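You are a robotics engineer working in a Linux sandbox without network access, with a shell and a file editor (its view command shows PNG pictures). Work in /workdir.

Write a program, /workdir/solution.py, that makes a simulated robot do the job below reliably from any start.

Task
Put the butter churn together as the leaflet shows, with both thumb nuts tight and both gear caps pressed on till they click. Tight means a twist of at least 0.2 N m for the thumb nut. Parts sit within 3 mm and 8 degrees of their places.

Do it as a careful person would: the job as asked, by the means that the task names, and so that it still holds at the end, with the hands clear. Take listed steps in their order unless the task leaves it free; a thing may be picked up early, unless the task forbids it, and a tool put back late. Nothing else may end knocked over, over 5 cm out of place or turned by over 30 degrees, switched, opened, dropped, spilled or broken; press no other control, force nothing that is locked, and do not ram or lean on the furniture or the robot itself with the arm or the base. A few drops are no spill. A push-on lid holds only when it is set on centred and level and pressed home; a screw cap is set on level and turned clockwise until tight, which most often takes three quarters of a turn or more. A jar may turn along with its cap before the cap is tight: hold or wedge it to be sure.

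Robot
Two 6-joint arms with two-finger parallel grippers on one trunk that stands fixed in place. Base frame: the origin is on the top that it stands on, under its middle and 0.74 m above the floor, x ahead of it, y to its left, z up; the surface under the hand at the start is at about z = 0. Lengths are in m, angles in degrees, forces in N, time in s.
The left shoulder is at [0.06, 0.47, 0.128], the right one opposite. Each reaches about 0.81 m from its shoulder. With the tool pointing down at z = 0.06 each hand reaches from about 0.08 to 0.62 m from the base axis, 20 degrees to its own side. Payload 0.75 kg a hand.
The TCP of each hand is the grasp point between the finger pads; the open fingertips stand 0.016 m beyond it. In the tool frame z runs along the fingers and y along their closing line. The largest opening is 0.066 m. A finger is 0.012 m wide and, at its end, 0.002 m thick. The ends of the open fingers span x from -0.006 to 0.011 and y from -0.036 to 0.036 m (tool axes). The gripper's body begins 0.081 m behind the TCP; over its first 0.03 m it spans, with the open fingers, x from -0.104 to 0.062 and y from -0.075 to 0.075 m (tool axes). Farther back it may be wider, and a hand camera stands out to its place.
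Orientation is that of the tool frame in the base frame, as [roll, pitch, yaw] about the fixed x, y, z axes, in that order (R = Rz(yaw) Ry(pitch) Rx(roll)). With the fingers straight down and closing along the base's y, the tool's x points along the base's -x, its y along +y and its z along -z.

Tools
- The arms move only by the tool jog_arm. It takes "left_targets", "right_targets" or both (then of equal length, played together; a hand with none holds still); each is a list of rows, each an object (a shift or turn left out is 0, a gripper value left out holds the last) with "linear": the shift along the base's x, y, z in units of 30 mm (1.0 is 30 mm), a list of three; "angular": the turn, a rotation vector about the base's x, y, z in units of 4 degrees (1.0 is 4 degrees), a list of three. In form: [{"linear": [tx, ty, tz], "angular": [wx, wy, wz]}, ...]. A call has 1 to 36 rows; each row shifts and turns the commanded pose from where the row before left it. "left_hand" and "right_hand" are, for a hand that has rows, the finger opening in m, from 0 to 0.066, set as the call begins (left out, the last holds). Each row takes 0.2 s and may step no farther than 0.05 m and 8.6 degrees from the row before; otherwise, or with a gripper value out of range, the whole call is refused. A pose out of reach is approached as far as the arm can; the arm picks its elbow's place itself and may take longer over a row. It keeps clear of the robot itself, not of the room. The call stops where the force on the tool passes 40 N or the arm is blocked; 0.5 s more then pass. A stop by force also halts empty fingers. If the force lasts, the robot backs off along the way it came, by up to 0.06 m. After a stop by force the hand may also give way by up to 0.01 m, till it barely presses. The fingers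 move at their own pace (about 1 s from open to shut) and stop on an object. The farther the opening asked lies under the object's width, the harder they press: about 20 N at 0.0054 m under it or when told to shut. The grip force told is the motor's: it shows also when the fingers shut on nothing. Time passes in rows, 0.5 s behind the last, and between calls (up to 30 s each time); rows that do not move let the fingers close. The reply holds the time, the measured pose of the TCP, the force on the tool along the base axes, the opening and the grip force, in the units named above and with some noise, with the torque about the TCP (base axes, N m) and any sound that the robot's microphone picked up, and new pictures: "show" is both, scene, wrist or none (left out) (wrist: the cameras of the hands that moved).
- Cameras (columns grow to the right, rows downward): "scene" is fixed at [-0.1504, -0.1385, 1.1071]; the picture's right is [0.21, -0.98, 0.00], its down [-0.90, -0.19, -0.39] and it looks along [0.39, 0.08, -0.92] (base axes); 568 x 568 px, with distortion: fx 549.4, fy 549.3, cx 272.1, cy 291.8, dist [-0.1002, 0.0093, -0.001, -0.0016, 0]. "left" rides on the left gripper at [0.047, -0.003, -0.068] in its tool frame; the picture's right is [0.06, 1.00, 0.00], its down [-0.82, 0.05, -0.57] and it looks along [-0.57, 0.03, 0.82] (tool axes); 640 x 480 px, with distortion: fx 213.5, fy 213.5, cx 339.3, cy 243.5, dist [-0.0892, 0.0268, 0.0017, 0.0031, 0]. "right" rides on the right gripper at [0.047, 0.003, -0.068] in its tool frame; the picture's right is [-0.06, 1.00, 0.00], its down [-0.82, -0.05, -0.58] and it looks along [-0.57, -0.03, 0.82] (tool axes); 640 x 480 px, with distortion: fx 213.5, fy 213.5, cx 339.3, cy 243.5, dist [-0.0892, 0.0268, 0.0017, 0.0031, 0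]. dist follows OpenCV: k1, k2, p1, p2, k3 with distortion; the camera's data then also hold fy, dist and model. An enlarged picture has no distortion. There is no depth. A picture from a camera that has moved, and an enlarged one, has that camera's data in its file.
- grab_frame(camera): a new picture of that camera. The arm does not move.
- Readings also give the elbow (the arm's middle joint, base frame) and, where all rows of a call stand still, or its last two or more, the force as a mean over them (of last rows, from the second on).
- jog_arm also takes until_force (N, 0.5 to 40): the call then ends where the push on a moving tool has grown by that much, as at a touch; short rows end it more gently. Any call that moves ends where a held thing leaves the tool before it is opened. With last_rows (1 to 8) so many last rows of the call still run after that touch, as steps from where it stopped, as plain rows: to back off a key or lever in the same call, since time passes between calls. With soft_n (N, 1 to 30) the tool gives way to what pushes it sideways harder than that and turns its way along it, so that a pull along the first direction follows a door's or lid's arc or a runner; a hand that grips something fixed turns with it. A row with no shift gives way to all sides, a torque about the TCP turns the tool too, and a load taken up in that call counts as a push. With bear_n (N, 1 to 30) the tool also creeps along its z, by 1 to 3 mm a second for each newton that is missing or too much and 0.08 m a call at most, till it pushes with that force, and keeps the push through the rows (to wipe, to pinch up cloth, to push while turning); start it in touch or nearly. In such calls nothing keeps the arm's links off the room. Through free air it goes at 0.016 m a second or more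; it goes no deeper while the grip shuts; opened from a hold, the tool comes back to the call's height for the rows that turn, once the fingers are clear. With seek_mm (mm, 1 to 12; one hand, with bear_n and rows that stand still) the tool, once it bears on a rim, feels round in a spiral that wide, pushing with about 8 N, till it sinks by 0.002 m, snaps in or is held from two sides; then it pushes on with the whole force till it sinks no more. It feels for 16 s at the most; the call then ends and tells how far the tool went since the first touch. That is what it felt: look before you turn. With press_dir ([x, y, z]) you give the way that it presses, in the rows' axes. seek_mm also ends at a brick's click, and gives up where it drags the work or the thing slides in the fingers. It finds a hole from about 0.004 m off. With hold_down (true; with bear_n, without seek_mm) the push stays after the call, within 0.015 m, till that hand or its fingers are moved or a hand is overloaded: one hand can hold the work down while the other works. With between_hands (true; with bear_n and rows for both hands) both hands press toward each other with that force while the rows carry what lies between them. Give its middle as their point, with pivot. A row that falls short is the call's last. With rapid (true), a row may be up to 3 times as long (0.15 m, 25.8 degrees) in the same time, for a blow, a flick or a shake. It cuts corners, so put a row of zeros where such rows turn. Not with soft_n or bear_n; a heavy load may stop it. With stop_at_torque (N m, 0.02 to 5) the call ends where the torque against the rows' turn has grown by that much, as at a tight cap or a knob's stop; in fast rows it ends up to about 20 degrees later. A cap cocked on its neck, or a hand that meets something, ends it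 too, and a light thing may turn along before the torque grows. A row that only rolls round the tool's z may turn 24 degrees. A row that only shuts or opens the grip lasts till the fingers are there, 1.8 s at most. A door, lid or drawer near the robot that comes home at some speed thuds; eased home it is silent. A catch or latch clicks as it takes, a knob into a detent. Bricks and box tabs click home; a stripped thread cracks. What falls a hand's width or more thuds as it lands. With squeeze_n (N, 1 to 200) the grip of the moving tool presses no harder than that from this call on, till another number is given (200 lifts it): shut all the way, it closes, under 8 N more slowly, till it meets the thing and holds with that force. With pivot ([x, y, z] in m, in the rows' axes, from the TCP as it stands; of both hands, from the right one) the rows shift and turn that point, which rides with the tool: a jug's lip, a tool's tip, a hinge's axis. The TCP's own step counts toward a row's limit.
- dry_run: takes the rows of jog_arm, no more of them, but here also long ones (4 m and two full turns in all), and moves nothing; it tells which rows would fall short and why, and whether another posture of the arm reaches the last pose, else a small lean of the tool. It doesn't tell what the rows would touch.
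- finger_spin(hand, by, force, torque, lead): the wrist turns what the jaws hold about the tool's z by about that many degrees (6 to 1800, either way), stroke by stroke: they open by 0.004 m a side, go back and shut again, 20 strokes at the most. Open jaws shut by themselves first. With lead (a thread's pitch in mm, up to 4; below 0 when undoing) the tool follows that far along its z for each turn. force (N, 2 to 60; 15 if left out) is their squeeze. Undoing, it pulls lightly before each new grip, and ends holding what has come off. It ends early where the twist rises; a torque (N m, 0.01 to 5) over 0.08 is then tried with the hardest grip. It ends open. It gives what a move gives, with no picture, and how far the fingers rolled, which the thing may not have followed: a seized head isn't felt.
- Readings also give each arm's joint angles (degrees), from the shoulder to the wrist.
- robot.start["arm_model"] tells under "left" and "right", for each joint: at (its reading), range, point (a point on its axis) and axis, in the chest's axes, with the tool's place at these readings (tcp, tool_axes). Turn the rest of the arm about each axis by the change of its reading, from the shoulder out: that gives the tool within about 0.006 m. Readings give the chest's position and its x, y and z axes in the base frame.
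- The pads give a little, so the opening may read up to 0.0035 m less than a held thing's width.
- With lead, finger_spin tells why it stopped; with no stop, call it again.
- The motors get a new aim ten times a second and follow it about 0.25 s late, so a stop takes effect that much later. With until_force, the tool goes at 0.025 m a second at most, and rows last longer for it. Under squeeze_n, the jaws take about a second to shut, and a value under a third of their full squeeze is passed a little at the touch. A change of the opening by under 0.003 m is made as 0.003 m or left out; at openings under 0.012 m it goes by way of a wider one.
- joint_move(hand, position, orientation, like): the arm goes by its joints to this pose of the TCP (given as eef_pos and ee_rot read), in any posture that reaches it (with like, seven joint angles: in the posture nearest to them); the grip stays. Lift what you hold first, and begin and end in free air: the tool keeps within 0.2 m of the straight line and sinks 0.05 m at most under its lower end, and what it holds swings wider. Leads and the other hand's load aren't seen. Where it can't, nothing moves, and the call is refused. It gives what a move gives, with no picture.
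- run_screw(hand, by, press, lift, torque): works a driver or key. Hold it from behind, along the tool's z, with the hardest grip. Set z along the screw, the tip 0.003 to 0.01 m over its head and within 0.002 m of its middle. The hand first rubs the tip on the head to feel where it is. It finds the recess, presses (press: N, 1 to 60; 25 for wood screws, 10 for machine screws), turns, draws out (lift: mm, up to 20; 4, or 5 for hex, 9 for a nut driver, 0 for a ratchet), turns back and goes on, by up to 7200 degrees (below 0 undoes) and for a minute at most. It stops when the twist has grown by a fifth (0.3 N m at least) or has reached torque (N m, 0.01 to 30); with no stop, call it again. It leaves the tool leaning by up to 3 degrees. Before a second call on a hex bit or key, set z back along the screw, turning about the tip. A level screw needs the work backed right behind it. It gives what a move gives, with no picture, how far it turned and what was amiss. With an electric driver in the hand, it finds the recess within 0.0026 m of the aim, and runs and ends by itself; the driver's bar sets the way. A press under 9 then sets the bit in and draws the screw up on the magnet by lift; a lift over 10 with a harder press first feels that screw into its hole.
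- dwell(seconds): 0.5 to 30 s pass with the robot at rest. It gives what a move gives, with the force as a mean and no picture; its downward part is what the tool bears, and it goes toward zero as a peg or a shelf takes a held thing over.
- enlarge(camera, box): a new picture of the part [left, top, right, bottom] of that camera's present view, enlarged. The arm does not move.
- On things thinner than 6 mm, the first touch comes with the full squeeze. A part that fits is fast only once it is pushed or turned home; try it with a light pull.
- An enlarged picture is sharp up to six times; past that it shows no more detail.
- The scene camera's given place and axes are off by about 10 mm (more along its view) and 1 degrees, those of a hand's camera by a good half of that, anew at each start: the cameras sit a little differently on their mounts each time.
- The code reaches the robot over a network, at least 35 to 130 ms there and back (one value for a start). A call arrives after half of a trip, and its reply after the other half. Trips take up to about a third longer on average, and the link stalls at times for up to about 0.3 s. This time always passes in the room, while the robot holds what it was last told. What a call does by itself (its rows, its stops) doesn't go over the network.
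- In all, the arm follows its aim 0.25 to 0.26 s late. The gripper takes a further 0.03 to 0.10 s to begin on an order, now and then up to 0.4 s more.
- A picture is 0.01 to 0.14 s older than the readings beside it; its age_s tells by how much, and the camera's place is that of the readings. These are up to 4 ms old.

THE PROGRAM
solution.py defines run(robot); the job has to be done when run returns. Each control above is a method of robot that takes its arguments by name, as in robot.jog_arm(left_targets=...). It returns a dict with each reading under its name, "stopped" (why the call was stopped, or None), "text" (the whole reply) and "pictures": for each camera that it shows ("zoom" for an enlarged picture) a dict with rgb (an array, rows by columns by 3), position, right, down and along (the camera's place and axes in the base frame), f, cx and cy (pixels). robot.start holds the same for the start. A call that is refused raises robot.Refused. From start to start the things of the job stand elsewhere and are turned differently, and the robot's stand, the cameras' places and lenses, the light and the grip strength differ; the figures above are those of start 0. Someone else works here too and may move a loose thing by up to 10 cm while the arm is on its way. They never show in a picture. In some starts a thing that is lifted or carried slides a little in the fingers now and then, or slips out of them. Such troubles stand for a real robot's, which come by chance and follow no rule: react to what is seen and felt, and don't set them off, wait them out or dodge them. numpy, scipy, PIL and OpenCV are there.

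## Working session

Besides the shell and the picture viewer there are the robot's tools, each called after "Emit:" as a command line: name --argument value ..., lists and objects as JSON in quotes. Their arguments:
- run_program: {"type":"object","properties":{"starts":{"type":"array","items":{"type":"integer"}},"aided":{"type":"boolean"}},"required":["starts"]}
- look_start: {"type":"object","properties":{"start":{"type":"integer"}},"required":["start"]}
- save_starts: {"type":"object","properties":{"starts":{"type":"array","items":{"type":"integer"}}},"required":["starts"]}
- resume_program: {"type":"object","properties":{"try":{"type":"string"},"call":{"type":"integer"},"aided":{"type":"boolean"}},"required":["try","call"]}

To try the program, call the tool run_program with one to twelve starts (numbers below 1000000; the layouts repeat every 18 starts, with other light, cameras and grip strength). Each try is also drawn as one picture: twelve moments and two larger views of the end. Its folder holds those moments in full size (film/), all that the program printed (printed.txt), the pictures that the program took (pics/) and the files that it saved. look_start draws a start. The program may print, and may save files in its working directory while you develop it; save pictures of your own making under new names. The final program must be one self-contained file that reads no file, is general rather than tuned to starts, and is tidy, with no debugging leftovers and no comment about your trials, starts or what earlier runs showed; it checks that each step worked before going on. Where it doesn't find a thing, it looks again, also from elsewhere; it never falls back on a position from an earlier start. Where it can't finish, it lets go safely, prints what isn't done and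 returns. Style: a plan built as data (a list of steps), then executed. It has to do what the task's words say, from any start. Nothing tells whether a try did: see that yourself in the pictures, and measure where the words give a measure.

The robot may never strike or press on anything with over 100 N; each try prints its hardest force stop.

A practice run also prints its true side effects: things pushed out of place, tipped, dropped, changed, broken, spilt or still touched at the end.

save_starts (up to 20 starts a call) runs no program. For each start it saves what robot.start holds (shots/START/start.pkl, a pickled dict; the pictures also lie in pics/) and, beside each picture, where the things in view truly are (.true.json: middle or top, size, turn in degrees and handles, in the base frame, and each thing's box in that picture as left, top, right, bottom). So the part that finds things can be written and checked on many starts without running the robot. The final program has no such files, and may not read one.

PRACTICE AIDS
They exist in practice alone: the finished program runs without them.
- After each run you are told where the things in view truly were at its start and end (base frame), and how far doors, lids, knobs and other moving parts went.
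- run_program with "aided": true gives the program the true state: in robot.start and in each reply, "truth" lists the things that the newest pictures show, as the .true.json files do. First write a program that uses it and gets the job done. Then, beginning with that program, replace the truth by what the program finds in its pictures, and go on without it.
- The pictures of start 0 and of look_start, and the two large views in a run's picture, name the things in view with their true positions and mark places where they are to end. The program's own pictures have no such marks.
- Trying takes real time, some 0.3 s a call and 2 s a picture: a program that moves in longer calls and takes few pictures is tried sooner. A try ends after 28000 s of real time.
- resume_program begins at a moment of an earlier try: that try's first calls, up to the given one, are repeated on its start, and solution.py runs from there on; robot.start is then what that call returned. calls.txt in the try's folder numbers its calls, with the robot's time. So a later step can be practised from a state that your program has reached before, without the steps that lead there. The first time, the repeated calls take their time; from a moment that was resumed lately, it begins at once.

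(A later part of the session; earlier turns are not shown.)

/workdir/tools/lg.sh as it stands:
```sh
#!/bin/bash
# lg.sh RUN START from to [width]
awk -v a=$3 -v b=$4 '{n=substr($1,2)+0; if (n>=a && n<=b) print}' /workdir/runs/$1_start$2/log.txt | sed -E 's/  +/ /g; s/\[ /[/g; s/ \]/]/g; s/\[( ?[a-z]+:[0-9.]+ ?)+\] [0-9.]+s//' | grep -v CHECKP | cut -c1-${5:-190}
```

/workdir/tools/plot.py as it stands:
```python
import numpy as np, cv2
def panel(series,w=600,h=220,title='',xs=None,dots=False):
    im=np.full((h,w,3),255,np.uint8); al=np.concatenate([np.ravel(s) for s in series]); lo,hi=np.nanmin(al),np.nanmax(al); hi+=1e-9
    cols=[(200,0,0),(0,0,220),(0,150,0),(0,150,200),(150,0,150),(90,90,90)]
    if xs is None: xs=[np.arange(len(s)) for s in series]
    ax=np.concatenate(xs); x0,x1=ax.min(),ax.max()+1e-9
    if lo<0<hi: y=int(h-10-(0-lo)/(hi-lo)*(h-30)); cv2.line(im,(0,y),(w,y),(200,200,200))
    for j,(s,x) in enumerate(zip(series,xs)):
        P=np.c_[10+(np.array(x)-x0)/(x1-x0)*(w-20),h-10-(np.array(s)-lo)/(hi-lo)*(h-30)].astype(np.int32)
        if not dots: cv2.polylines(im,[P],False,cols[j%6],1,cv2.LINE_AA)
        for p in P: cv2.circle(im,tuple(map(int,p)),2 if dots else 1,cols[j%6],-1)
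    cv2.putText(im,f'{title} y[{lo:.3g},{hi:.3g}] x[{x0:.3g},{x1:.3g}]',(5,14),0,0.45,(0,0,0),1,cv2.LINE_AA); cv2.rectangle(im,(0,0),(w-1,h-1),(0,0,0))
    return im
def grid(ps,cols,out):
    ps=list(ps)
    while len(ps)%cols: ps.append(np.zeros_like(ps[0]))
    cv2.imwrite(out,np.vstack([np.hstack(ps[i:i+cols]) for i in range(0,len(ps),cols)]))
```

```bash
cd /workdir && tools/lg.sh 030 23 0 580 260 | head -120
```

```text
[3 8s] fingers left 0.73
[6 9s] fingers left 0.73
[9 11s] fingers left 0.73
[12 13s] fingers left 0.74
[15 15s] fingers left 0.74
[18 18s] fingers left 0.75
[21 20s] fingers left 0.77
[24 22s] fingers right 0.54
[28 26s] fingers right 0.54
[31 28s] fingers right 0.54
[34 31s] fingers right 0.54
[37 33s] fingers right 0.54
[40 36s] fingers right 0.58
[43 38s] fingers right 0.58
[45 40s] calib 0.74 [array([0.4, -0.1, -2.2, -0.8, 2.5, 0.6]), array([0.4, 0.7, 1.2, -0.7, -2.2, 1.5])] 5s
[45 40s] fit find_stand stand s=0.48 n=1962 d= [-1.8 -0.7 -1.7 0.1 0.2 0.4] at [297. 0. -1.7] yaw -90 tilt 0.2
[45 40s] things stand [297. -0. 71.] | lid [356. -330. 32.] | wheel [203. -169. 33.] | r cap [368. 282. 23.] | r cap [402. 60. 7.] | pacer [118. 278. 8.] | shing [309. 227. 23.] | gear [252. -440. 4.] | b nut [130. -349. 5.] | b nut [213. -273. 20.] | shaft [3
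[45 40s] STEP 0 stand the shaft in the jar's bearing
[45 40s] WAY shaft [355. 363. 82.] left cost 7.5 jaws 24 pick az -49 slant 9 slack 25 | end az -60 slant 10 slack 19 at [297. -0. 24.] 1.0s
[51 81s] loose shaft s=0.67 n=521 d= [4.7 -5.2 3.9 -1. -0. -6.4] mid [360. 359.6 82.2] yaw 5 tilt 0 TRUE [354. 361. 81.] foot 16 yaw -84 tilt 0 
[51 81s] WAY shaft [360. 360. 82.] left cost 7.6 jaws 24 pick az -55 slant 10 slack 25 | end az -60 slant 10 slack 19 at [297. -0. 24.] 0.9s
[58 93s] approach 36.0 in 6: off [-0.5 0. 36.2] F [0.1 -0.9 0.9] rot [0. 0.2 -0.2] open 24.2
[65 98s] sink -0.2 True in 7: off [0.2 -0. -0.9] F [0.2 0.3 0.9] rot [-0.1 -0.1 0.2] open 24.2 behind 0.2
[68 101s] load shaft s=0.77 n=227 d= [3. -1.5 -0.4 -0.2 1.2 1.3] mid [364.3 358.3 81.] yaw 6 tilt 2 open 6.7 grip 32.4 TRUE [356. 361. 81.] foot 16 yaw -84 tilt 1 
[74 109s] fit churn stand s=0.61 n=816 d= [-1.6 1.9 4.6 -0.1 -0. 0.2] at [298.9 1.6 3.] yaw -89 tilt 0.1
[76 112s] load shaft s=0.64 n=230 d= [2.6 -0.6 0.1 -0.5 -1.6 -0.7] mid [300.3 1. 133.4] yaw 0 tilt 1 open 6.7 grip 33.3 TRUE [293. 2. 131.] foot 65 yaw -89 tilt 2 
[80 116s] fit churn stand s=0.55 n=554 d= [-0.3 -0.2 2.4 0. 0. -0.1] at [298.7 1.9 5.3] yaw -90 tilt 0.0
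[82 119s] load shaft s=0.61 n=231 d= [0. -0.1 -0.3 0. -0.1 0.6] mid [298.9 -0.5 133.4] yaw 0 tilt 1 open 6.7 grip 33.3 TRUE [292. 1. 131.] foot 66 yaw -89 tilt 1 
[90 126s] approach 24.0 in 8: off [-0.4 0.5 24.7] F [-0.8 1.4 -1.8] rot [-0.2 -0. 0.] open 6.7
[100 133s] sink 16.0 True in 10: off [0.6 -1.1 16.1] F [0.5 -2.6 2.2] rot [-0.3 -0.1 0.] open 6.7 behind 5.4
[106 138s] sink -1.5 True in 6: off [-0.1 0. -2.1] F [0.7 -0.3 3.3] rot [0.1 0.1 -0.] open 6.7 behind 4.0
[114 145s] fit churn stand s=0.58 n=1169 d= [1.9 0.6 -2.4 -0.2 -0. -0.3] at [299.4 0. 2.9] yaw -90 tilt 0.2
[114 145s] fit fitted shaft s=0.63 n=523 d= [-0.2 0.3 0.9 -0.2 0.5 5.8] at [299.3 0.3 29.9] yaw 6 tilt 0.5
[114 145s] INSPECT shaft height 0.9 miss [-0.2 0.3 0.9] TRUE [295. 0. 91.] foot 26 yaw -83 tilt 0 TRUE [295. 0. 72.] foot 0 yaw -90 tilt 0
[114 145s] ## done: stand the shaft in the jar's bearing
[114 145s] STEP 1 slide a paddle onto the shaft
[114 145s] WAY paddle [216. 167. 25.] left cost 11.7 jaws 40 pick az -135 slant 5 slack 36 | end az -39 slant 10 slack 21 at [299. 0. 68.] 0.3s
[119 154s] loose paddle s=0.67 n=308 d= [-1.2 -11.4 -1.3 -2.5 6.2 -0.1] mid [215.7 156.5 24.] yaw 0 tilt 0 TRUE [212. 165. 23.] foot 12 yaw 0 tilt 0 
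[119 154s] WAY paddle [216. 157. 24.] left cost 12.3 jaws 40 pick az -135 slant 10 slack 38 | end az -39 slant 10 slack 21 at [299. 0. 68.] 0.3s
[127 165s] approach 13.1 in 7: off [-0.1 1. 12.7] F [0.2 0.9 0.5] rot [0.2 0.1 -0.1] open 40.6
[130 167s] sink -0.2 True in 3: off [-0.7 0.2 -1.1] F [0.1 -0.4 1.8] rot [-0.3 0.1 0.2] open 40.6 behind 0.1
[133 169s] load paddle s=0.66 n=111 d= [-1.2 -3. -0.3 -0.3 0.8 -2.1] mid [215.9 154. 23.2] yaw -2 tilt 1 open 25.4 grip 33.3 TRUE [213. 165. 23.] foot 12 yaw -2 tilt 0 
[136 176s] load paddle s=0.66 n=110 d= [-0.1 -0.2 -0.2 -0.6 0.4 0.2] mid [300.3 -4.4 201.5] yaw 96 tilt 3 open 25.2 grip 33.2 TRUE [293. -8. 198.] foot 184 yaw 95 tilt 3 
[140 181s] fit churn churn s=0.51 n=883 d= [-1.5 1.3 0.7 -0.3 -0.1 -0.] at [300.7 1.5 3.6] yaw -90 tilt 0.3
[140 181s] fit fitted shaft s=0.53 n=514 d= [-0.1 -0.2 0.2 -0.3 0.3 0.6] at [300.6 1.6 30.8] yaw 7 tilt 0.6
[142 183s] load paddle s=0.65 n=111 d= [-0.5 -0.4 -0.1 -0.6 1. 0.] mid [305.3 0.6 190.4] yaw 97 tilt 1 open 25.2 grip 32.5 TRUE [298. -2. 187.] foot 175 yaw 96 tilt 1 
[147 187s] approach 110.0 in 5: off [-0. -0. 112.] F [-0.9 1.5 -0.5] rot [0.1 -0. -0.2] open 25.2
[153 192s] sink 102.0 True in 6: off [-0.2 -0.3 100.5] F [2.1 -5.4 1.1] rot [0.3 0.2 0.] open 25.2 behind 0.0
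[184 216s] sink 14.0 True in 31: off [-0.3 -1.7 13.7] F [1.1 -5.6 5.5] rot [-0.3 -0.1 0.] open 25.0 behind 6.2
[185 216s] square? shaft 6.4 load 6.4
[189 220s] SQUARE load yaw 0.0 F [-0.3 -4.1 -1.1]
[196 227s] fit churn churn s=0.45 n=1166 d= [-3.9 -0.8 -0.6 -0.1 -0.1 0.] at [299.9 5.4 3.] yaw -90 tilt 0.1
[196 227s] fit fitted paddle s=0.24 n=300 d= [-1.7 -0.3 1.9 -2.5 1.6 -5.4] at [300.4 4.6 56.1] yaw 85 tilt 3.0
[196 227s] INSPECT paddle height inf miss [0.3 -1.7 1.9] TRUE [294. 3. 61.] foot 50 yaw 82 tilt 0 TRUE [294. 3. 72.] foot 0 yaw -90 tilt 0
[196 227s] ## setback (slide a paddle onto the shaft): the paddle is not on its seat
[196 227s] STEP 1 slide a paddle onto the shaft
[201 227s] WAY paddle [223. 327. 25.] left cost 13.3 jaws 40 pick az -39 slant 9 slack 16 | end az -45 slant 10 slack 23 at [300. 6. 68.] 0.3s
[208 238s] loose paddle s=0.60 n=290 d= [9. -7.8 -2.8 0.2 -1.5 -0.5] mid [232.1 320.4 20.5] yaw 6 tilt 1 TRUE [222. 325. 23.] foot 12 yaw -84 tilt 0 
[213 238s] WAY paddle [232. 320. 20.] left cost 13.0 jaws 40 pick az -39 slant 10 slack 18 | end az -45 slant 10 slack 23 at [300. 6. 68.] 0.3s
[218 245s] approach 13.3 in 4: off [0.5 -0.2 13.9] F [0.2 -0.6 1.] rot [0.1 0.2 -0.1] open 39.8
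[221 247s] sink -0.2 True in 3: off [1.6 0.2 -1.1] F [0.4 0.5 1.3] rot [0.2 -0.1 0.5] open 39.8 behind 0.0
[224 250s] load paddle s=0.69 n=112 d= [5.8 0.4 2. -0.4 0. -1.6] mid [237.6 321.5 21.6] yaw 4 tilt 1 open 25.9 grip 33.4 TRUE [227. 327. 23.] foot 12 yaw -86 tilt 0 
[227 255s] load paddle s=0.63 n=113 d= [0.5 0.1 -0.3 0.1 -1. 0.6] mid [304.1 2.8 194.7] yaw 0 tilt 1 open 25.9 grip 32.6 TRUE [297. 1. 191.] foot 179 yaw -90 tilt 1 
[231 260s] fit churn churn s=0.34 n=728 d= [-0.2 1.2 2. -0.1 -0. -0.3] at [301.1 5.6 5.] yaw -90 tilt 0.1
[231 260s] fit fitted shaft s=0.37 n=411 d= [-0.2 -0.2 0.1 0.1 0. -2.2] at [300.7 5.4 32.2] yaw -2 tilt 0.3
[233 262s] load paddle s=0.62 n=113 d= [0.3 -0.5 -0.2 -1. -0.7 -0.] mid [304.7 2.8 191.6] yaw -1 tilt 0 open 25.7 grip 32.8 TRUE [298. 1. 188.] foot 177 yaw -92 tilt 0 
[239 267s] approach 110.0 in 6: off [0.2 0.5 111.6] F [-1.1 0.5 -1.1] rot [-0.1 -0.1 0.] open 25.7
[249 274s] sink 102.0 True in 10: off [0.4 0.3 99.] F [0.5 -2.5 0.5] rot [0.4 0.1 -0.] open 25.4 behind 1.7
[273 293s] sink 28.0 True in 24: off [-0.4 -1.8 27.3] F [0.7 -4.5 6.] rot [-0.5 -0.1 -0.3] open 25.4 behind 6.9
[274 294s] square? shaft -2.2 load -2.4
[274 294s] SQUARE load yaw -2.4 F [0.7 -3. -2.3]
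[281 301s] fit churn churn s=0.43 n=1152 d= [0.9 -1.6 -1.9 -0.1 -0. 0.3] at [299.5 4.7 3.1] yaw -90 tilt 0.1
[281 301s] fit fitted paddle s=0.48 n=288 d= [-0.2 -0.1 21.6 -0.1 -0.5 -6.7] at [299.5 4.9 75.9] yaw -9 tilt 0.5
[281 301s] INSPECT paddle height 21.6 miss [-0.2 -0.1 21.6] TRUE [294. 3. 83.] foot 72 yaw -100 tilt 0 TRUE [294. 3. 72.] foot 0 yaw -90 tilt 0
[281 301s] ## setback (slide a paddle onto the shaft): the paddle is not on its seat
[281 301s] STEP 1 slide a paddle onto the shaft
[282 301s] WAY paddle [300. 5. 67.] left cost 51.7 jaws 40 pick az 40 slant 11 slack 17 | end az -47 slant 10 slack 22 at [300. 5. 82.] 1.7s
[287 313s] loose paddle s=0.39 n=314 d= [2.4 0.9 19.6 1.5 -1. -3.6] mid [298.7 7.8 86.6] yaw 81 tilt 1 TRUE [294. 3. 83.] foot 72 yaw -100 tilt 0 
[287 313s] ## setback (slide a paddle onto the shaft): the paddle is not where it was seen
[289 329s] fingers left 0.77
[292 330s] fingers left 0.77
[295 332s] fingers left 0.77
[298 334s] fingers left 0.77
[301 336s] fingers left 0.77
[304 339s] fingers left 0.77
[307 341s] fingers left 0.77
[310 344s] fingers right 0.58
[314 347s] fingers right 0.58
[317 349s] fingers right 0.58
[320 351s] fingers right 0.58
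[323 354s] fingers right 0.58
[326 356s] fingers right 0.58
[329 358s] fingers right 0.58
[331 360s] calib 0.76 [array([0.1, 0. , -2.4, -0.8, 2.6, 0.5]), array([0.5, 0.5, 1.6, -0.5, -2.3, 1.6])] 4s
[331 360s] fit find_stand churn s=0.35 n=1948 d= [117.3 -60.1 -1. 0. 0.1 -11.9] at [296. 2.1 -0.9] yaw -90 tilt 0.1
[331 360s] things stand [296. 2. 71.] | shaft [296. 2. 91.] | lid [359. -330. 30.] | wheel [203. -168. 33.] | r cap [367. 281. 22.] | r cap [400. 59. 7.] | pacer [117. 278. 10.] | shing [308. 226. 22.] | gear [252. -439. 4.] | b nut [211. -273. 21.] | b nut [1
[331 360s] STEP 1 slide a paddle onto the shaft
[333 360s] WAY paddle [461. 121. 8.] none 1.3s
[339 399s] loose paddle s=0.50 n=284 d= [-4.9 22.6 3.2 14.2 59.8 23.] mid [465.2 143.1 8.4] yaw 26 tilt 59 TRUE [294. 3. 61.] foot 50 yaw 81 tilt 0 
[341 399s] WAY paddle [465. 143. 8.] none 1.4s
[341 399s] ## setback (slide a paddle onto the shaft): no hand can bring the paddle to its place
[341 399s] STEP 1 slide a paddle onto the shaft
[353 399s] WAY paddle [97. -585. 16.] right cost 16.1 jaws 40 pick az -75 slant 11 slack 26 | end az -137 slant 10 slack 17 at [296. 2. 78.] 0.3s
[359 420s] loose paddle s=0.21 n=224 d= [13.2 13.1 46.6 61.9 -60.3 -23.8] mid [91.3 -578.7 48.3] yaw 32 tilt 87 TRUE [294. 3. 61.] foot 50 yaw 81 tilt 0 
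[359 420s] ## setback (slide a paddle onto the shaft): the paddle is not where it was seen
[361 430s] fingers left 0.77
[364 431s] fingers left 0.77
[367 433s] fingers left 0.77
[370 435s] fingers left 0.77
[373 437s] fingers left 0.77
[376 440s] fingers left 0.77
[379 442s] fingers left 0.77
[382 444s] fingers right 0.58
[386 449s] fingers right 0.61
[389 451s] fingers right 0.61
[392 454s] fingers right 0.61
[395 456s] fingers right 0.61
[398 459s] fingers right 0.61
[401 461s] fingers right 0.61
[403 463s] calib 0.79 [array([0.6, -0. , -2.1, -0.9, 2.4, 0.9]), array([0.2, 0.1, 0. , -0.4, -0.6, -0.4])] 4s
```

```bash
cd /workdir && tools/lg.sh 030 19 0 380 230 | cut -c1-230 | head -108; ls runs/030_start19/dbg | grep jpg | tr '\n' ' '
```

```text
[3 7s] fingers left 0.97
[18 21s] fingers right 0.73
[22 26s] fingers right 0.73
[25 28s] fingers right 0.73
[28 30s] fingers right 0.73
[31 32s] fingers right 0.77
[34 35s] fingers right 0.77
[37 37s] fingers right 0.77
[39 39s] calib 0.80 [array([-0.9, -0.3, 0.2, 1.8, -1.3, -1.2]), array([0.1, -0.3, -2.3, -2. , 3.3, -3.])] 6s
[39 39s] fit find_stand stand s=0.52 n=1976 d= [-2.9 -97.9 -1. 0. 0. 9.7] at [325.2 -53.2 -1.] yaw -86 tilt 0.0
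[39 39s] things stand [325. -53. 71.] | lid [416. -340. 35.] | wheel [217. -493. 30.] | r cap [455. 267. 20.] | r cap [480. 394. 8.] | pacer [330. 93. 8.] | shing [389. 245. 20.] | gear [452. -59. 9.] | b nut [358. -487. 7.] | b n
[39 39s] STEP 0 stand the shaft in the jar's bearing
[39 39s] WAY shaft [415. 319. 81.] left cost 11.2 jaws 24 pick az -57 slant 20 slack 27 | end az -56 slant 20 slack 14 at [325. -53. 25.] 1.2s
[45 80s] loose shaft s=0.70 n=537 d= [0.7 -0.3 3.1 -0.2 -0.2 -4.1] mid [415.8 319.2 81.4] yaw -1 tilt 1 TRUE [413. 320. 81.] foot 16 yaw -90 tilt 0 
[45 80s] WAY shaft [416. 319. 81.] left cost 11.2 jaws 24 pick az 14 slant 20 slack 31 | end az -71 slant 20 slack 14 at [325. -53. 25.] 1.1s
[51 93s] approach 36.0 in 5: off [0.1 0.6 37.1] F [-0.4 0.4 0.4] rot [-0.1 0.2 0.3] open 24.4
[58 98s] sink -0.2 True in 7: off [-0. -0.1 -0.4] F [0.6 -1.1 0.6] rot [-0. 0.1 -0.2] open 24.4 behind 1.5
[61 101s] load shaft s=0.60 n=239 d= [-1.2 1.3 0.6 0.9 0.1 1.3] mid [414.8 319.2 81.8] yaw 1 tilt 1 open 6.7 grip 32.8 TRUE [413. 320. 81.] foot 16 yaw -90 tilt 1 
[67 114s] fit churn stand s=0.63 n=857 d= [-0.7 0.9 1.1 0.1 -0.1 0.3] at [326. -52.5 0.1] yaw -86 tilt 0.2
[69 117s] load shaft s=0.63 n=238 d= [2.3 -0.9 -0.4 -0.6 -1. -1.7] mid [326. -54.8 142.6] yaw -88 tilt 2 open 6.7 grip 33.8 TRUE [326. -54. 142.] foot 77 yaw -177 tilt 2 
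[73 120s] fit churn stand s=0.52 n=350 d= [-0.5 -0. 0.8 0. -0. 0.1] at [325.9 -51.9 1.] yaw -86 tilt 0.0
[75 122s] load shaft s=0.63 n=238 d= [-0.1 0.1 -0.3 -0. 0.2 -0.6] mid [324.8 -51.6 147.8] yaw -87 tilt 1 open 6.7 grip 32.9 TRUE [325. -51. 147.] foot 82 yaw -176 tilt 1 
[84 129s] approach 24.0 in 9: off [-0.2 -0.3 25.2] F [0.8 -1.4 1.4] rot [-0.1 0.2 -0.] open 6.7
[87 131s] sink 16.0 True in 3: off [0.1 0.3 12.8] F [2. -3.2 0.1] rot [0.3 0. -0.] open 6.7 behind 0.0
[103 144s] sink -1.5 False in 16: off [-0.2 -0.5 -0.9] F [0.1 1. 8.6] rot [-0.2 -0.1 -0.] open 6.7 behind 9.6
[106 148s] >> jog_arm None left hand out of reach, approached as far as the arm can: row 9 (row 9: the arm is stretched; short by 0.005 m and 0.0 degrees)
[111 151s] fit churn stand s=0.61 n=1154 d= [0.4 0. -0.8 0.2 -0.1 -0.1] at [325.9 -52.3 0.2] yaw -86 tilt 0.2
[111 151s] fit fitted shaft s=0.66 n=521 d= [-0.2 -0. 0.4 0.4 -0.1 1.4] at [325.8 -52. 26.6] yaw -85 tilt 0.4
[111 151s] INSPECT shaft height 0.4 miss [-0. 0.2 0.4] TRUE [325. -51. 91.] foot 26 yaw -174 tilt 0 TRUE [325. -51. 72.] foot 0 yaw -86 tilt 0
[111 151s] ## done: stand the shaft in the jar's bearing
[111 151s] STEP 1 slide a paddle onto the shaft
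[111 151s] WAY paddle [209. 179. 10.] left cost 19.4 jaws 40 pick az -160 slant 11 slack 35 | end az -40 slant 20 slack 16 at [326. -52. 65.] 1.3s
[116 162s] loose paddle s=0.63 n=317 d= [-2.3 1. 0. -0.2 -1.6 -0.3] mid [206.5 177.4 20.4] yaw 66 tilt 13 TRUE [205. 177. 20.] foot -4 yaw 67 tilt 13 
[116 162s] WAY paddle [207. 177. 20.] left cost 18.3 jaws 40 pick az -160 slant 9 slack 38 | end az -40 slant 20 slack 16 at [326. -52. 65.] 1.2s
[124 172s] approach 22.3 in 7: off [-1.4 -0.3 22.8] F [0.7 0.6 0.7] rot [-0. -0.1 -0.] open 40.0
[129 176s] sink -0.2 True in 5: off [0.4 -0.1 -0.9] F [-0.5 -0.2 1.3] rot [0.1 -0. -0.1] open 40.0 behind 1.2
[132 178s] load paddle s=0.58 n=114 d= [0.8 1.7 1.1 -0.6 2.1 -0.1] mid [206.8 178.2 20.9] yaw -24 tilt 11 open 24.1 grip 33.2 TRUE [205. 178. 21.] foot -1 yaw 67 tilt 11 
[135 186s] load paddle s=0.65 n=114 d= [-0.2 -0.2 -0.1 -0.8 1.1 0.2] mid [317.5 -38.1 194.7] yaw 96 tilt 3 open 23.7 grip 33.3 TRUE [318. -38. 194.] foot 180 yaw -173 tilt 3 
[139 189s] fit churn churn s=0.52 n=364 d= [-0.2 -0.4 -0.2 0.2 -0. 0.2] at [325.6 -52.1 -0.] yaw -86 tilt 0.2
[139 189s] fit fitted shaft s=0.63 n=138 d= [-0. 0.1 0.1 0.3 -0.2 -2.3] at [325.4 -51.8 26.4] yaw -87 tilt 0.3
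[141 191s] load paddle s=0.71 n=114 d= [-0.4 -0.5 -0.3 -1.3 0.7 0.1] mid [316.7 -38.2 196.3] yaw 93 tilt 2 open 23.7 grip 33.4 TRUE [317. -38. 196.] foot 184 yaw -176 tilt 1 
[155 202s] approach 110.0 in 14: off [1. -1.5 117.] F [-2.5 5. -2.7] rot [0. -0.1 -0.3] open 23.7
[157 204s] sink 102.0 True in 2: off [1.4 -2.4 99.9] F [4.3 -6.4 1.9] rot [1.2 0.4 -0.4] open 23.7 behind 0.0
[187 227s] sink 14.0 True in 30: off [0.7 -1.1 14.] F [0.8 -0.6 1.1] rot [-0.2 -0.2 -0.1] open 23.3 behind 8.7
[188 228s] square? shaft -1.0 load -1.0
[188 228s] SQUARE load yaw -1.0 F [-2.3 3.1 -1.6]
[190 232s] >> jog_arm None left hand out of reach, approached as far as the arm can: row 12 (row 12: the arm is stretched; short by 0.011 m and 0.0 degrees)
[195 235s] fit churn churn s=0.51 n=1138 d= [-0.3 0.4 0.4 0.2 -0.1 -0.3] at [326. -51.8 0.3] yaw -86 tilt 0.2
[195 235s] fit fitted paddle s=0.53 n=309 d= [-0.6 -0.7 -0.4 -0.5 0.6 0.4] at [325.9 -51.7 50.4] yaw 93 tilt 0.8
[195 235s] INSPECT paddle height -0.4 miss [0.7 -0.6 -0.4] TRUE [325. -51. 61.] foot 50 yaw -176 tilt 0 TRUE [325. -51. 72.] foot 0 yaw -86 tilt 0
[195 235s] ## done: slide a paddle onto the shaft
[195 235s] STEP 2 slide the spacer onto the shaft
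[195 235s] WAY spacer [330. 93. 8.] left cost 19.4 jaws 40 pick az 90 slant 14 slack 33 | end az 138 slant 20 slack 17 at [325. -51. 85.] 4.8s
[200 253s] loose spacer s=0.76 n=220 d= [-1.3 3.9 -3.2 31.5 3.2 -1.9] mid [329.1 94.2 13.2] yaw -0 tilt 38 TRUE [328. 95. 12.] foot 0 yaw 1 tilt 39 
[200 253s] WAY spacer [329. 94. 13.] left cost 32.2 jaws 40 pick az 69 slant 17 slack 22 | end az 153 slant 40 slack 25 at [325. -51. 97.] 14.0s
[207 280s] approach 20.6 in 6: off [-1. 0.4 21.6] F [-1.2 1.3 -0.3] rot [0.1 -0.1 -0.2] open 40.0
[212 283s] sink -0.2 True in 5: off [-0.9 -0.6 -0.4] F [1.3 -0.1 0.9] rot [0. 0.1 -0.2] open 40.0 behind 2.1
[215 286s] load spacer s=0.72 n=113 d= [-0.7 0.8 1.1 0.7 -0.5 -0.] mid [327. 94.6 13.4] yaw 3 tilt 39 open 22.6 grip 33.0 TRUE [326. 95. 12.] foot 0 yaw 2 tilt 39 
[219 299s] load spacer s=0.66 n=107 d= [-1.1 -1.7 -0.2 -2.7 2.3 0.] mid [327.9 -55.4 199.4] yaw 94 tilt 5 open 21.8 grip 32.7 TRUE [328. -55. 198.] foot 190 yaw 80 tilt 4 
[223 302s] fit churn churn s=0.51 n=580 d= [0.4 -1. 0.1 0.1 0. -0.] at [325. -52.2 0.4] yaw -86 tilt 0.1
[223 302s] fit fitted shaft s=0.54 n=243 d= [0.1 0.1 0.2 -0. 0. 0.2] at [325. -52. 27.1] yaw -87 tilt 0.1
[225 304s] load spacer s=0.65 n=106 d= [-0. 0. 0. 0.2 0. 0.] mid [327. -44.8 197.4] yaw 94 tilt 1 open 21.8 grip 32.8 TRUE [327. -44. 196.] foot 189 yaw 80 tilt 1 
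[245 320s] approach 88.0 in 20: off [0.4 -0.4 88.1] F [-0.1 0. -0.9] rot [-0. -0. -0.1] open 21.8
[252 326s] sink 80.0 True in 7: off [-0.1 1.5 80.3] F [-0.9 0.1 1.1] rot [0.1 0.1 0.1] open 21.8 behind 3.5
[270 339s] sink 24.0 True in 18: off [-0.6 -0.4 23.1] F [0.4 -0.8 1.2] rot [0.1 0. -0.3] open 21.8 behind 0.9
[278 347s] fit churn churn s=0.48 n=1030 d= [0.1 0. -0.5 0.1 -0.1 0.] at [325. -52.3 -0.] yaw -86 tilt 0.2
[278 347s] fit fitted spacer s=0.78 n=215 d= [-0.3 -0.2 0.1 -0.1 -0. -2.3] at [324.8 -52.1 72.7] yaw 90 tilt 0.1
[278 347s] INSPECT spacer height 0.1 miss [0.3 -0.3 0.1] TRUE [325. -51. 79.] foot 72 yaw 85 tilt 0 TRUE [325. -51. 72.] foot 0 yaw -86 tilt 0
[278 347s] ## done: slide the spacer onto the shaft
[278 347s] STEP 3 slide the other paddle onto the shaft
[280 347s] WAY paddle [280. 298. 23.] left cost 14.9 jaws 40 pick az -45 slant 20 slack 17 | end az -42 slant 20 slack 15 at [325. -52. 87.] 0.2s
[285 360s] loose paddle s=0.74 n=334 d= [-0.7 0.9 0.2 -0.5 -0.5 0.2] mid [279.4 298.6 23.3] yaw -0 tilt 1 TRUE [277. 298. 23.] foot 12 yaw -90 tilt 0 
[287 360s] WAY paddle [279. 299. 23.] left cost 15.1 jaws 40 pick az -45 slant 21 slack 17 | end az -42 slant 20 slack 15 at [325. -52. 87.] 0.2s
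[292 366s] approach 13.3 in 4: off [-0.5 -0.2 13.7] F [0. -0.3 1.3] rot [-0.2 0. -0.] open 40.0
[295 368s] sink -0.2 True in 3: off [0.2 -0.5 -0.6] F [0.5 -0.1 1.2] rot [-0.2 -0.1 -0.3] open 40.0 behind 0.7
[298 371s] load paddle s=0.71 n=116 d= [-1.2 0.8 0.7 -0.5 -0.2 -0.1] mid [277.6 299.9 23.6] yaw 0 tilt 1 open 24.1 grip 32.7 TRUE [275. 300. 23.] foot 12 yaw -90 tilt 0 
[301 376s] load paddle s=0.65 n=117 d= [0.2 -0.1 -0.2 -0.4 -0.7 0.3] mid [323.6 -46.4 190.7] yaw 4 tilt 2 open 23.7 grip 33.1 TRUE [324. -46. 190.] foot 178 yaw -86 tilt 1 
[305 381s] fit churn churn s=0.55 n=746 d= [-0.2 0.6 0. 0.2 -0. 0.2] at [325.6 -52. 0.] yaw -86 tilt 0.2
[305 381s] fit fitted shaft s=0.58 n=287 d= [-0.1 0.2 -0.1 0.1 0. -0.9] at [325.8 -51.7 26.6] yaw -87 tilt 0.3
[307 383s] load paddle s=0.66 n=114 d= [0.3 -0.4 -0.1 -1.1 -0.7 -0.2] mid [324. -42.1 195.8] yaw 3 tilt 2 open 23.7 grip 33.0 TRUE [324. -42. 195.] foot 183 yaw -86 tilt 1 
[314 389s] approach 74.0 in 7: off [-0.2 -0.2 70.5] F [-1.4 4.2 -2.5] rot [0.4 0.1 -0.1] open 23.7
[316 390s] sink 66.0 True in 2: off [0.3 -1.4 63.9] F [2.7 -4.9 0.7] rot [0.4 0. -0.4] open 23.7 behind 0.0
[336 406s] sink 6.0 True in 20: off [-0.2 -0.1 6.3] F [0.3 -0.9 0.] rot [-0.5 -0.2 -0.2] open 23.7 behind 9.5
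[337 406s] square? shaft -1.7 load -1.6
[337 406s] SQUARE load yaw -1.6 F [-2.2 3.5 -1.3]
[339 411s] >> jog_arm None left hand out of reach, approached as far as the arm can: row 10 (row 10: the arm is stretched; short by 0.009 m and 0.0 degrees)
[344 414s] fit churn churn s=0.53 n=1062 d= [-0. 0.2 0.1 0.2 0. -0.2] at [325.9 -51.9 0.1] yaw -86 tilt 0.2
[344 414s] fit fitted paddle s=0.58 n=314 d= [0.8 0.2 -0.3 -0.5 -0.6 1.2] at [325.9 -51.6 86.4] yaw 4 tilt 0.8
[344 414s] INSPECT paddle height -0.3 miss [0.7 0.2 -0.3] TRUE [325. -51. 97.] foot 86 yaw -86 tilt 0 TRUE [325. -51. 72.] foot 0 yaw -86 tilt 0
[344 414s] ## done: slide the other paddle onto the shaft
[344 414s] STEP 4 set the lid onto the posts
[344 414s] WAY lid [416. -340. 35.] right cost 8.0 jaws 38 pick az 151 slant 1 slack 33 | end az 154 slant 0 slack 22 at [325. -52. 122.] 0.1s
[350 431s] loose lid s=0.59 n=772 d= [0.1 2. 2.2 1.4 0.3 -0.5] mid [418. -339.7 33.2] yaw -89 tilt 1 TRUE [419. -336. 31.] foot 12 yaw -89 tilt 0 
[350 431s] WAY lid [418. -340. 33.] right cost 8.0 jaws 38 pick az 151 slant 1 slack 33 | end az 154 slant 0 slack 22 at [325. -52. 122.] 0.1s
[358 442s] approach 27.7 in 7: off [-0.6 0.5 28.3] F [-0.2 0.7 0.3] rot [-0.1 0.4 0.] open 38.1
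[363 446s] sink -0.2 False in 5: off [0.9 0.4 3.2] F [-2.5 -0.5 9.8] rot [-0. -0.3 -0.] open 38.1 behind 3.6
[363 446s] ## setback (set the lid onto the posts): the fingers met something beside the lid
[365 449s] STEP 4 set the lid onto the posts
[365 449s] WAY lid [418. -340. 33.] right cost 9.2 jaws 38 pick az -179 slant 1 slack 18 | end az -176 slant 0 slack 22 at [325. -52. 122.] 0.1s
[370 454s] loose lid s=0.60 n=763 d= [4.2 -0.4 0.5 -1.1 0. 0.] mid [418. -343.9 32.1] yaw -89 tilt 1 TRUE [418. -339. 31.] foot 12 yaw -89 tilt 0 
[370 454s] WAY lid [418. -344. 32.] right cost 9.3 jaws 38 pick az -179 slant 1 slack 17 | end az -176 slant 0 slack 22 at [325. -52. 122.] 0.1s
[377 464s] approach 25.8 in 6: off [0.1 0.3 24.8] F [0.9 0.9 0.8] rot [-0. 0.1 0.] open 38.1
001_39_find_stand-stand.jpg 002_39_find_stand-stand.jpg 003_39_find_stand-stand.jpg 004_45_loose-shaft.jpg 005_45_loose-shaft.jpg 006_61_load-shaft.jpg 007_67_churn-stand.jpg 008_67_churn-stand.jpg 009_69_load-shaft.jpg 010_73_churn-stand.jpg 011_73_churn-stand.jpg 012_75_load-shaft.jpg 013_111_churn-stand.jpg 014_111_churn-stand.jpg 015_111_churn-stand.jpg 016_111_fitted-shaft.jpg 017_111_fitted-shaft.jpg 018_116_loose-paddle.jpg 019_116_loose-paddle.jpg 020_132_load-paddle.jpg 021_135_load-paddle.jpg 022_139_churn-churn.jpg 023_139_churn-churn.jpg 024_139_fitted-shaft.jpg 025_139_fitted-shaft.jpg 026_141_load-paddle.jpg 027_195_churn-churn.jpg 028_195_churn-churn.jpg 029_195_churn-churn.jpg 030_195_fitted-paddle.jpg 031_195_fitted-paddle.jpg 032_200_loose-spacer.jpg 033_200_loose-spacer.jpg 034_215_load-spacer.jpg 035_219_load-spacer.jpg 036_223_churn-churn.jpg 037_223_churn-churn.jpg 038_223_fitted-shaft.jpg 039_223_fitted-shaft.jpg 040_225_load-spacer.jpg 041_278_churn-churn.jpg 042_278_churn-churn.jpg 043_278_churn-churn.jpg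 044_278_fitted-spacer.jpg 045_278_fitted-spacer.jpg 046_285_loose-paddle.jpg 047_285_loose-paddle.jpg 048_298_load-paddle.jpg 049_301_load-paddle.jpg 050_305_churn-churn.jpg 051_305_churn-churn.jpg 052_305_fitted-shaft.jpg 053_305_fitted-shaft.jpg 054_307_load-paddle.jpg 055_344_churn-churn.jpg 056_344_churn-churn.jpg 057_344_churn-churn.jpg 058_344_fitted-paddle.jpg 059_344_fitted-paddle.jpg 060_350_loose-lid.jpg 061_350_loose-lid.jpg 062_370_loose-lid.jpg 063_370_loose-lid.jpg 064_389_loose-lid.jpg 065_389_loose-lid.jpg 066_407_loose-lid.jpg 067_407_loose-lid.jpg 068_427_loose-lid.jpg 069_427_loose-lid.jpg 070_448_loose-lid.jpg 071_448_loose-lid.jpg 072_467_loose-lid.jpg 073_467_loose-lid.jpg 074_484_load-lid.jpg 075_490_churn-churn.jpg 076_490_churn-churn.jpg 077_492_load-lid.jpg 078_498_churn-churn.jpg 079_498_churn-churn.jpg 080_498_churn-churn.jpg 081_500_load-lid.jpg 082_525_load-lid.jpg 083_560_churn-churn.jpg 084_560_churn-churn.jpg 085_560_churn-churn.jpg 086_560_fitted-lid.jpg 087_560_fitted-lid.jpg 088_565_loose-lid.jpg 089_565_loose-lid.jpg 
```

```bash
cd /workdir && for d in runs/026_* runs/029_* runs/030_*; do echo -n "$d: "; for a in left right; do grep "fingers $a" $d/log.txt | head -7 | tail -1 | awk '{printf "%s %s  ", $4, $5}'; done; grep calib $d/log.txt | head -1 | cut -d']' -f2- ; done
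```

```text
runs/026_start1: left 0.96  right 0.96     calib 0.85 [array([-1. , -0.3,  0.2,  1.8, -1.1, -1.3]), array([ 0.5,  0.1, -0.3, -2.3,  1.3, -0.2])] 5s
runs/026_start14: left 0.95  right 0.97     calib 0.84 [array([-1.1,  0.2, -0.6,  3. , -0.2,  0.4]), array([-0.1, -0.3,  0.2,  0.8, -1.2,  1.8])] 4s
runs/026_start15: left 0.96  right 0.91     calib 0.79 [array([ 0.1, -0.2,  0.1,  0.6,  1.5,  0. ]), array([ 1.5, -0.2,  0.2, -3.8,  0.3,  0.6])] 5s
runs/026_start16: left 0.93  right 0.94     calib 0.80 [array([ 0.7, -0.2, -0.1, -1.7, -0.6,  0.1]), array([ 0.4,  0.2, -0.3, -0.6, -1.3,  2. ])] 5s
runs/026_start2: left 0.93  right 0.96     calib 0.87 [array([ 0.8,  0.2, -0.2, -0. ,  2.3,  5.3]), array([ 1. ,  0.1, -0.2, -1.1, -1.5, -0.3])] 4s
runs/026_start3: left 0.91  right 0.93     calib 0.79 [array([ 0.2, -0.2, -0.1, -1.3,  0.2,  0.6]), array([ 0.1,  0.1, -0.1, -1.5,  1.9,  2.8])] 5s
runs/026_start4: left 0.98  right 0.94     calib 0.87 [array([ 0.3, -0.1, -0.3, -0.4, -2.1,  1.6]), array([ 0.4, -0.1, -0.2, -1. , -3.5,  1.6])] 5s
runs/026_start7: left 0.96  right 0.92     calib 0.80 [array([ 1.3, -0.2, -0.3, -2.6, -0.2, -1.4]), array([ 1.1, -0.2,  0. , -2.3, -1.9,  0.4])] 5s
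runs/029_start0: left 0.92  right 0.9     calib 0.87 [array([ 0.3, -0.3, -0. , -1.1, -1.1, -1.7]), array([-0.2,  0.3, -0.5, -0.2, -0.3,  2.3])] 6s
runs/029_start10: left 0.96  right 0.94     calib 0.82 [array([ 0.7, -0. , -0.1, -0. ,  0.1,  0.9]), array([ 1.3, -0.2,  0.1, -2.4, -2.9,  5.1])] 6s
runs/029_start11: left 0.91  right 0.92     calib 0.86 [array([ 0.7, -0.4, -0.2, -3.4, -1. ,  1. ]), array([ 1. ,  0.6, -0.6, -3.7,  0.8,  3.1])] 6s
runs/029_start12: left 0.91  right 0.93     calib 0.89 [array([ 1.1, -0.2, -0.1, -2.7, -0.7,  0.1]), array([ 0.9,  0.6, -0.9, -2.2, -0.9, -3.3])] 6s
runs/029_start13: left 0.94  right 0.96     calib 0.78 [array([-1.1,  0.7, -0.7,  3.8,  0.7, -3. ]), array([-0.9, -0.4,  0. ,  2.9,  0.1, -2.7])] 6s
runs/029_start17: left 0.95  right 0.93     calib 0.91 [array([ 0.5, -0.3,  0.1, -1.3, -0.7,  5.2]), array([-0.1, -0. , -0.2,  0.4,  0.2, -4.5])] 6s
runs/029_start5: left 0.91  right 0.97     calib 0.85 [array([ 0.6,  0.4, -0.7, -1. ,  0.8,  2.7]), array([ 0.3,  0.1, -0.3, -0.4, -0.4, -0.4])] 6s
runs/029_start6: left 0.91  right 0.95     calib 0.86 [array([-0.3,  0.2, -0.2,  0.9,  1.2,  3. ]), array([ 0.2,  0.3, -0.4, -0.2,  1.3,  0.9])] 6s
runs/029_start8: left 0.96  right 0.96     calib 0.73 [array([-0.5,  0.3, -0.2,  2.1,  0.5,  1.8]), array([-2.1, -0.3, -0.1,  7.2,  0.4,  0.1])] 6s
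runs/029_start9: left 0.94  right 0.96     calib 0.86 [array([ 0.8, -0. , -0.3, -3.2, -0.8,  0.4]), array([-0. ,  0.4, -0.5, -0.5,  0.7, -1.6])] 6s
runs/030_start18: left 0.87  right 0.98     calib 0.90 [array([ 0.3, -0.4,  0.1, -1.2, -1.2, -1.7]), array([ 0. ,  0.2, -0.3, -0.3, -0.4,  2.4])] 5s
runs/030_start19: left 0.97  right 0.77     calib 0.80 [array([-0.9, -0.3,  0.2,  1.8, -1.3, -1.2]), array([ 0.1, -0.3, -2.3, -2. ,  3.3, -3. ])] 6s
runs/030_start20: left 0.94  right 0.93     calib 0.90 [array([ 0.7,  0.1, -0.1,  0.1,  2.3,  5.1]), array([ 1.1,  0.1, -0.2, -1. , -1.4, -0.2])] 5s
runs/030_start21: left 0.95  right 0.95     calib 0.79 [array([ 0.1, -0.2, -0.1, -1.3,  0.2,  0.5]), array([ 0.1,  0.1, -0.2, -1.4,  1.8,  3. ])] 5s
runs/030_start22: left 0.97  right 0.95     calib 0.87 [array([ 0.4,  0. , -0.4, -0.4, -2.2,  1.7]), array([ 0.4, -0.1, -0.1, -1. , -3.6,  1.5])] 5s
runs/030_start23: left 0.77  right 0.58     calib 0.74 [array([ 0.4, -0.1, -2.2, -0.8,  2.5,  0.6]), array([ 0.4,  0.7,  1.2, -0.7, -2.2,  1.5])] 5s
runs/030_start24: left 0.92  right 0.94     calib 0.85 [array([-0.3,  0.2, -0.2,  1. ,  1.2,  3. ]), array([ 0.1,  0.3, -0.4, -0.2,  1.3,  0.8])] 5s
runs/030_start25: left 0.96  right 0.94     calib 0.80 [array([ 1.4, -0.3,  0. , -2.6, -0.5, -1.2]), array([ 1.2, -0. , -0.1, -2.3, -1.8,  0.4])] 5s
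runs/030_start26: left 0.97  right 0.88     calib 0.77 [array([-0.6,  0.4, -0.2,  2.2,  0.5,  1.7]), array([-2. , -0.4,  0. ,  7.2,  0.3,  0.4])] 6s
runs/030_start27: left 0.91  right 0.93     calib 0.89 [array([ 0.7, -0.1, -0.3, -3.2, -0.8,  0.4]), array([ 0. ,  0.4, -0.4, -0.6,  0.6, -1.5])] 5s
```

```bash
cd /workdir && ls runs/030_start23/pics | head -40; cat runs/030_start23/pics/$(ls runs/030_start23/pics | grep json | sed -n 4p); head -8 runs/030_start23/calls.txt | cut -c1-200; cat tools/mont.py; cat tools/lib.py
```

```text
000_left.json
000_left.png
000_right.json
000_right.png
000_scene.json
000_scene.png
004_zoom.json
004_zoom.png
006_left.json
006_left.png
007_zoom.json
007_zoom.png
009_left.json
009_left.png
010_zoom.json
010_zoom.png
012_left.json
012_left.png
013_zoom.json
013_zoom.png
016_left.json
016_left.png
017_zoom.json
017_zoom.png
019_left.json
019_left.png
020_zoom.json
020_zoom.png
022_left.json
022_left.png
023_zoom.json
023_zoom.png
026_left.json
026_left.png
027_zoom.json
027_zoom.png
030_right.json
030_right.png
031_zoom.json
031_zoom.png
{"position": [0.1969, 0.5369, 0.33], "right": [-0.0623, 0.998, -0.0146], "down": [0.8138, 0.0592, 0.5782], "along": [0.5778, 0.0242, -0.8158], "f": 354.4, "cx": 320.5, "cy": 272.6, "age_s": 0.045}1 3.4 s jog_arm
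2 8.0 s jog_arm
3 8.0 s enlarge
4 9.3 s jog_arm
5 9.3 s grab_frame
6 9.4 s enlarge
7 10.6 s jog_arm
8 10.7 s grab_frame
import sys
from PIL import Image
out=sys.argv[1]; cols=int(sys.argv[2]); sc=float(sys.argv[3]); fs=sys.argv[4:]
ims=[Image.open(f).convert('RGB') for f in fs]
ims=[i.resize((int(i.width*sc),int(i.height*sc)),Image.LANCZOS) for i in ims]
w=max(i.width for i in ims); h=max(i.height for i in ims)
W=Image.new('RGB',(w*cols,h*((len(ims)+cols-1)//cols)))
for j,i in enumerate(ims): W.paste(i,(w*(j%cols),h*(j//cols)))
W.save(out)
import glob, pickle, sys, json, os
sys.path.insert(0,'/workdir/tools')
from plot import *
for f in sorted(glob.glob('/workdir/src/*.py')): exec(compile(open(f).read(),f,'exec'))
np.set_printoptions(precision=2,suppress=True,linewidth=200)
def draw(view,items,screens=(),im=None,k=1):
    if im is None: im=cv2.resize(view.image.rgb[...,::-1].copy(),None,fx=k,fy=k,interpolation=cv2.INTER_CUBIC)
    for j,(shape,place) in enumerate(items):
        t=Trace(view,shape,place,screens,limit=3000)
        for p,w,c in zip(t.pixels,t.weight,t.contour):
            cv2.circle(im,tuple(((p+0.5)*k*16-8).astype(int).tolist()),14,[(0,255,0),(255,0,255),(255,255,0)][j%3] if c else (0,255,255),-1,cv2.LINE_AA,4)
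    return im
def label(im,s): cv2.putText(im,s,(3,14),0,0.5,(0,0,0),3); cv2.putText(im,s,(3,14),0,0.5,(255,255,255),1); return im
def crop(im,c,w,h,out=None):
    u,v=int(c[0]-w/2),int(c[1]-h/2); M=np.float32([[1,0,-u],[0,1,-v]]); im=cv2.warpAffine(im,M,(int(w),int(h)))
    return im if out is None else cv2.resize(im,out,interpolation=cv2.INTER_AREA if out[0]<w else cv2.INTER_CUBIC)
```

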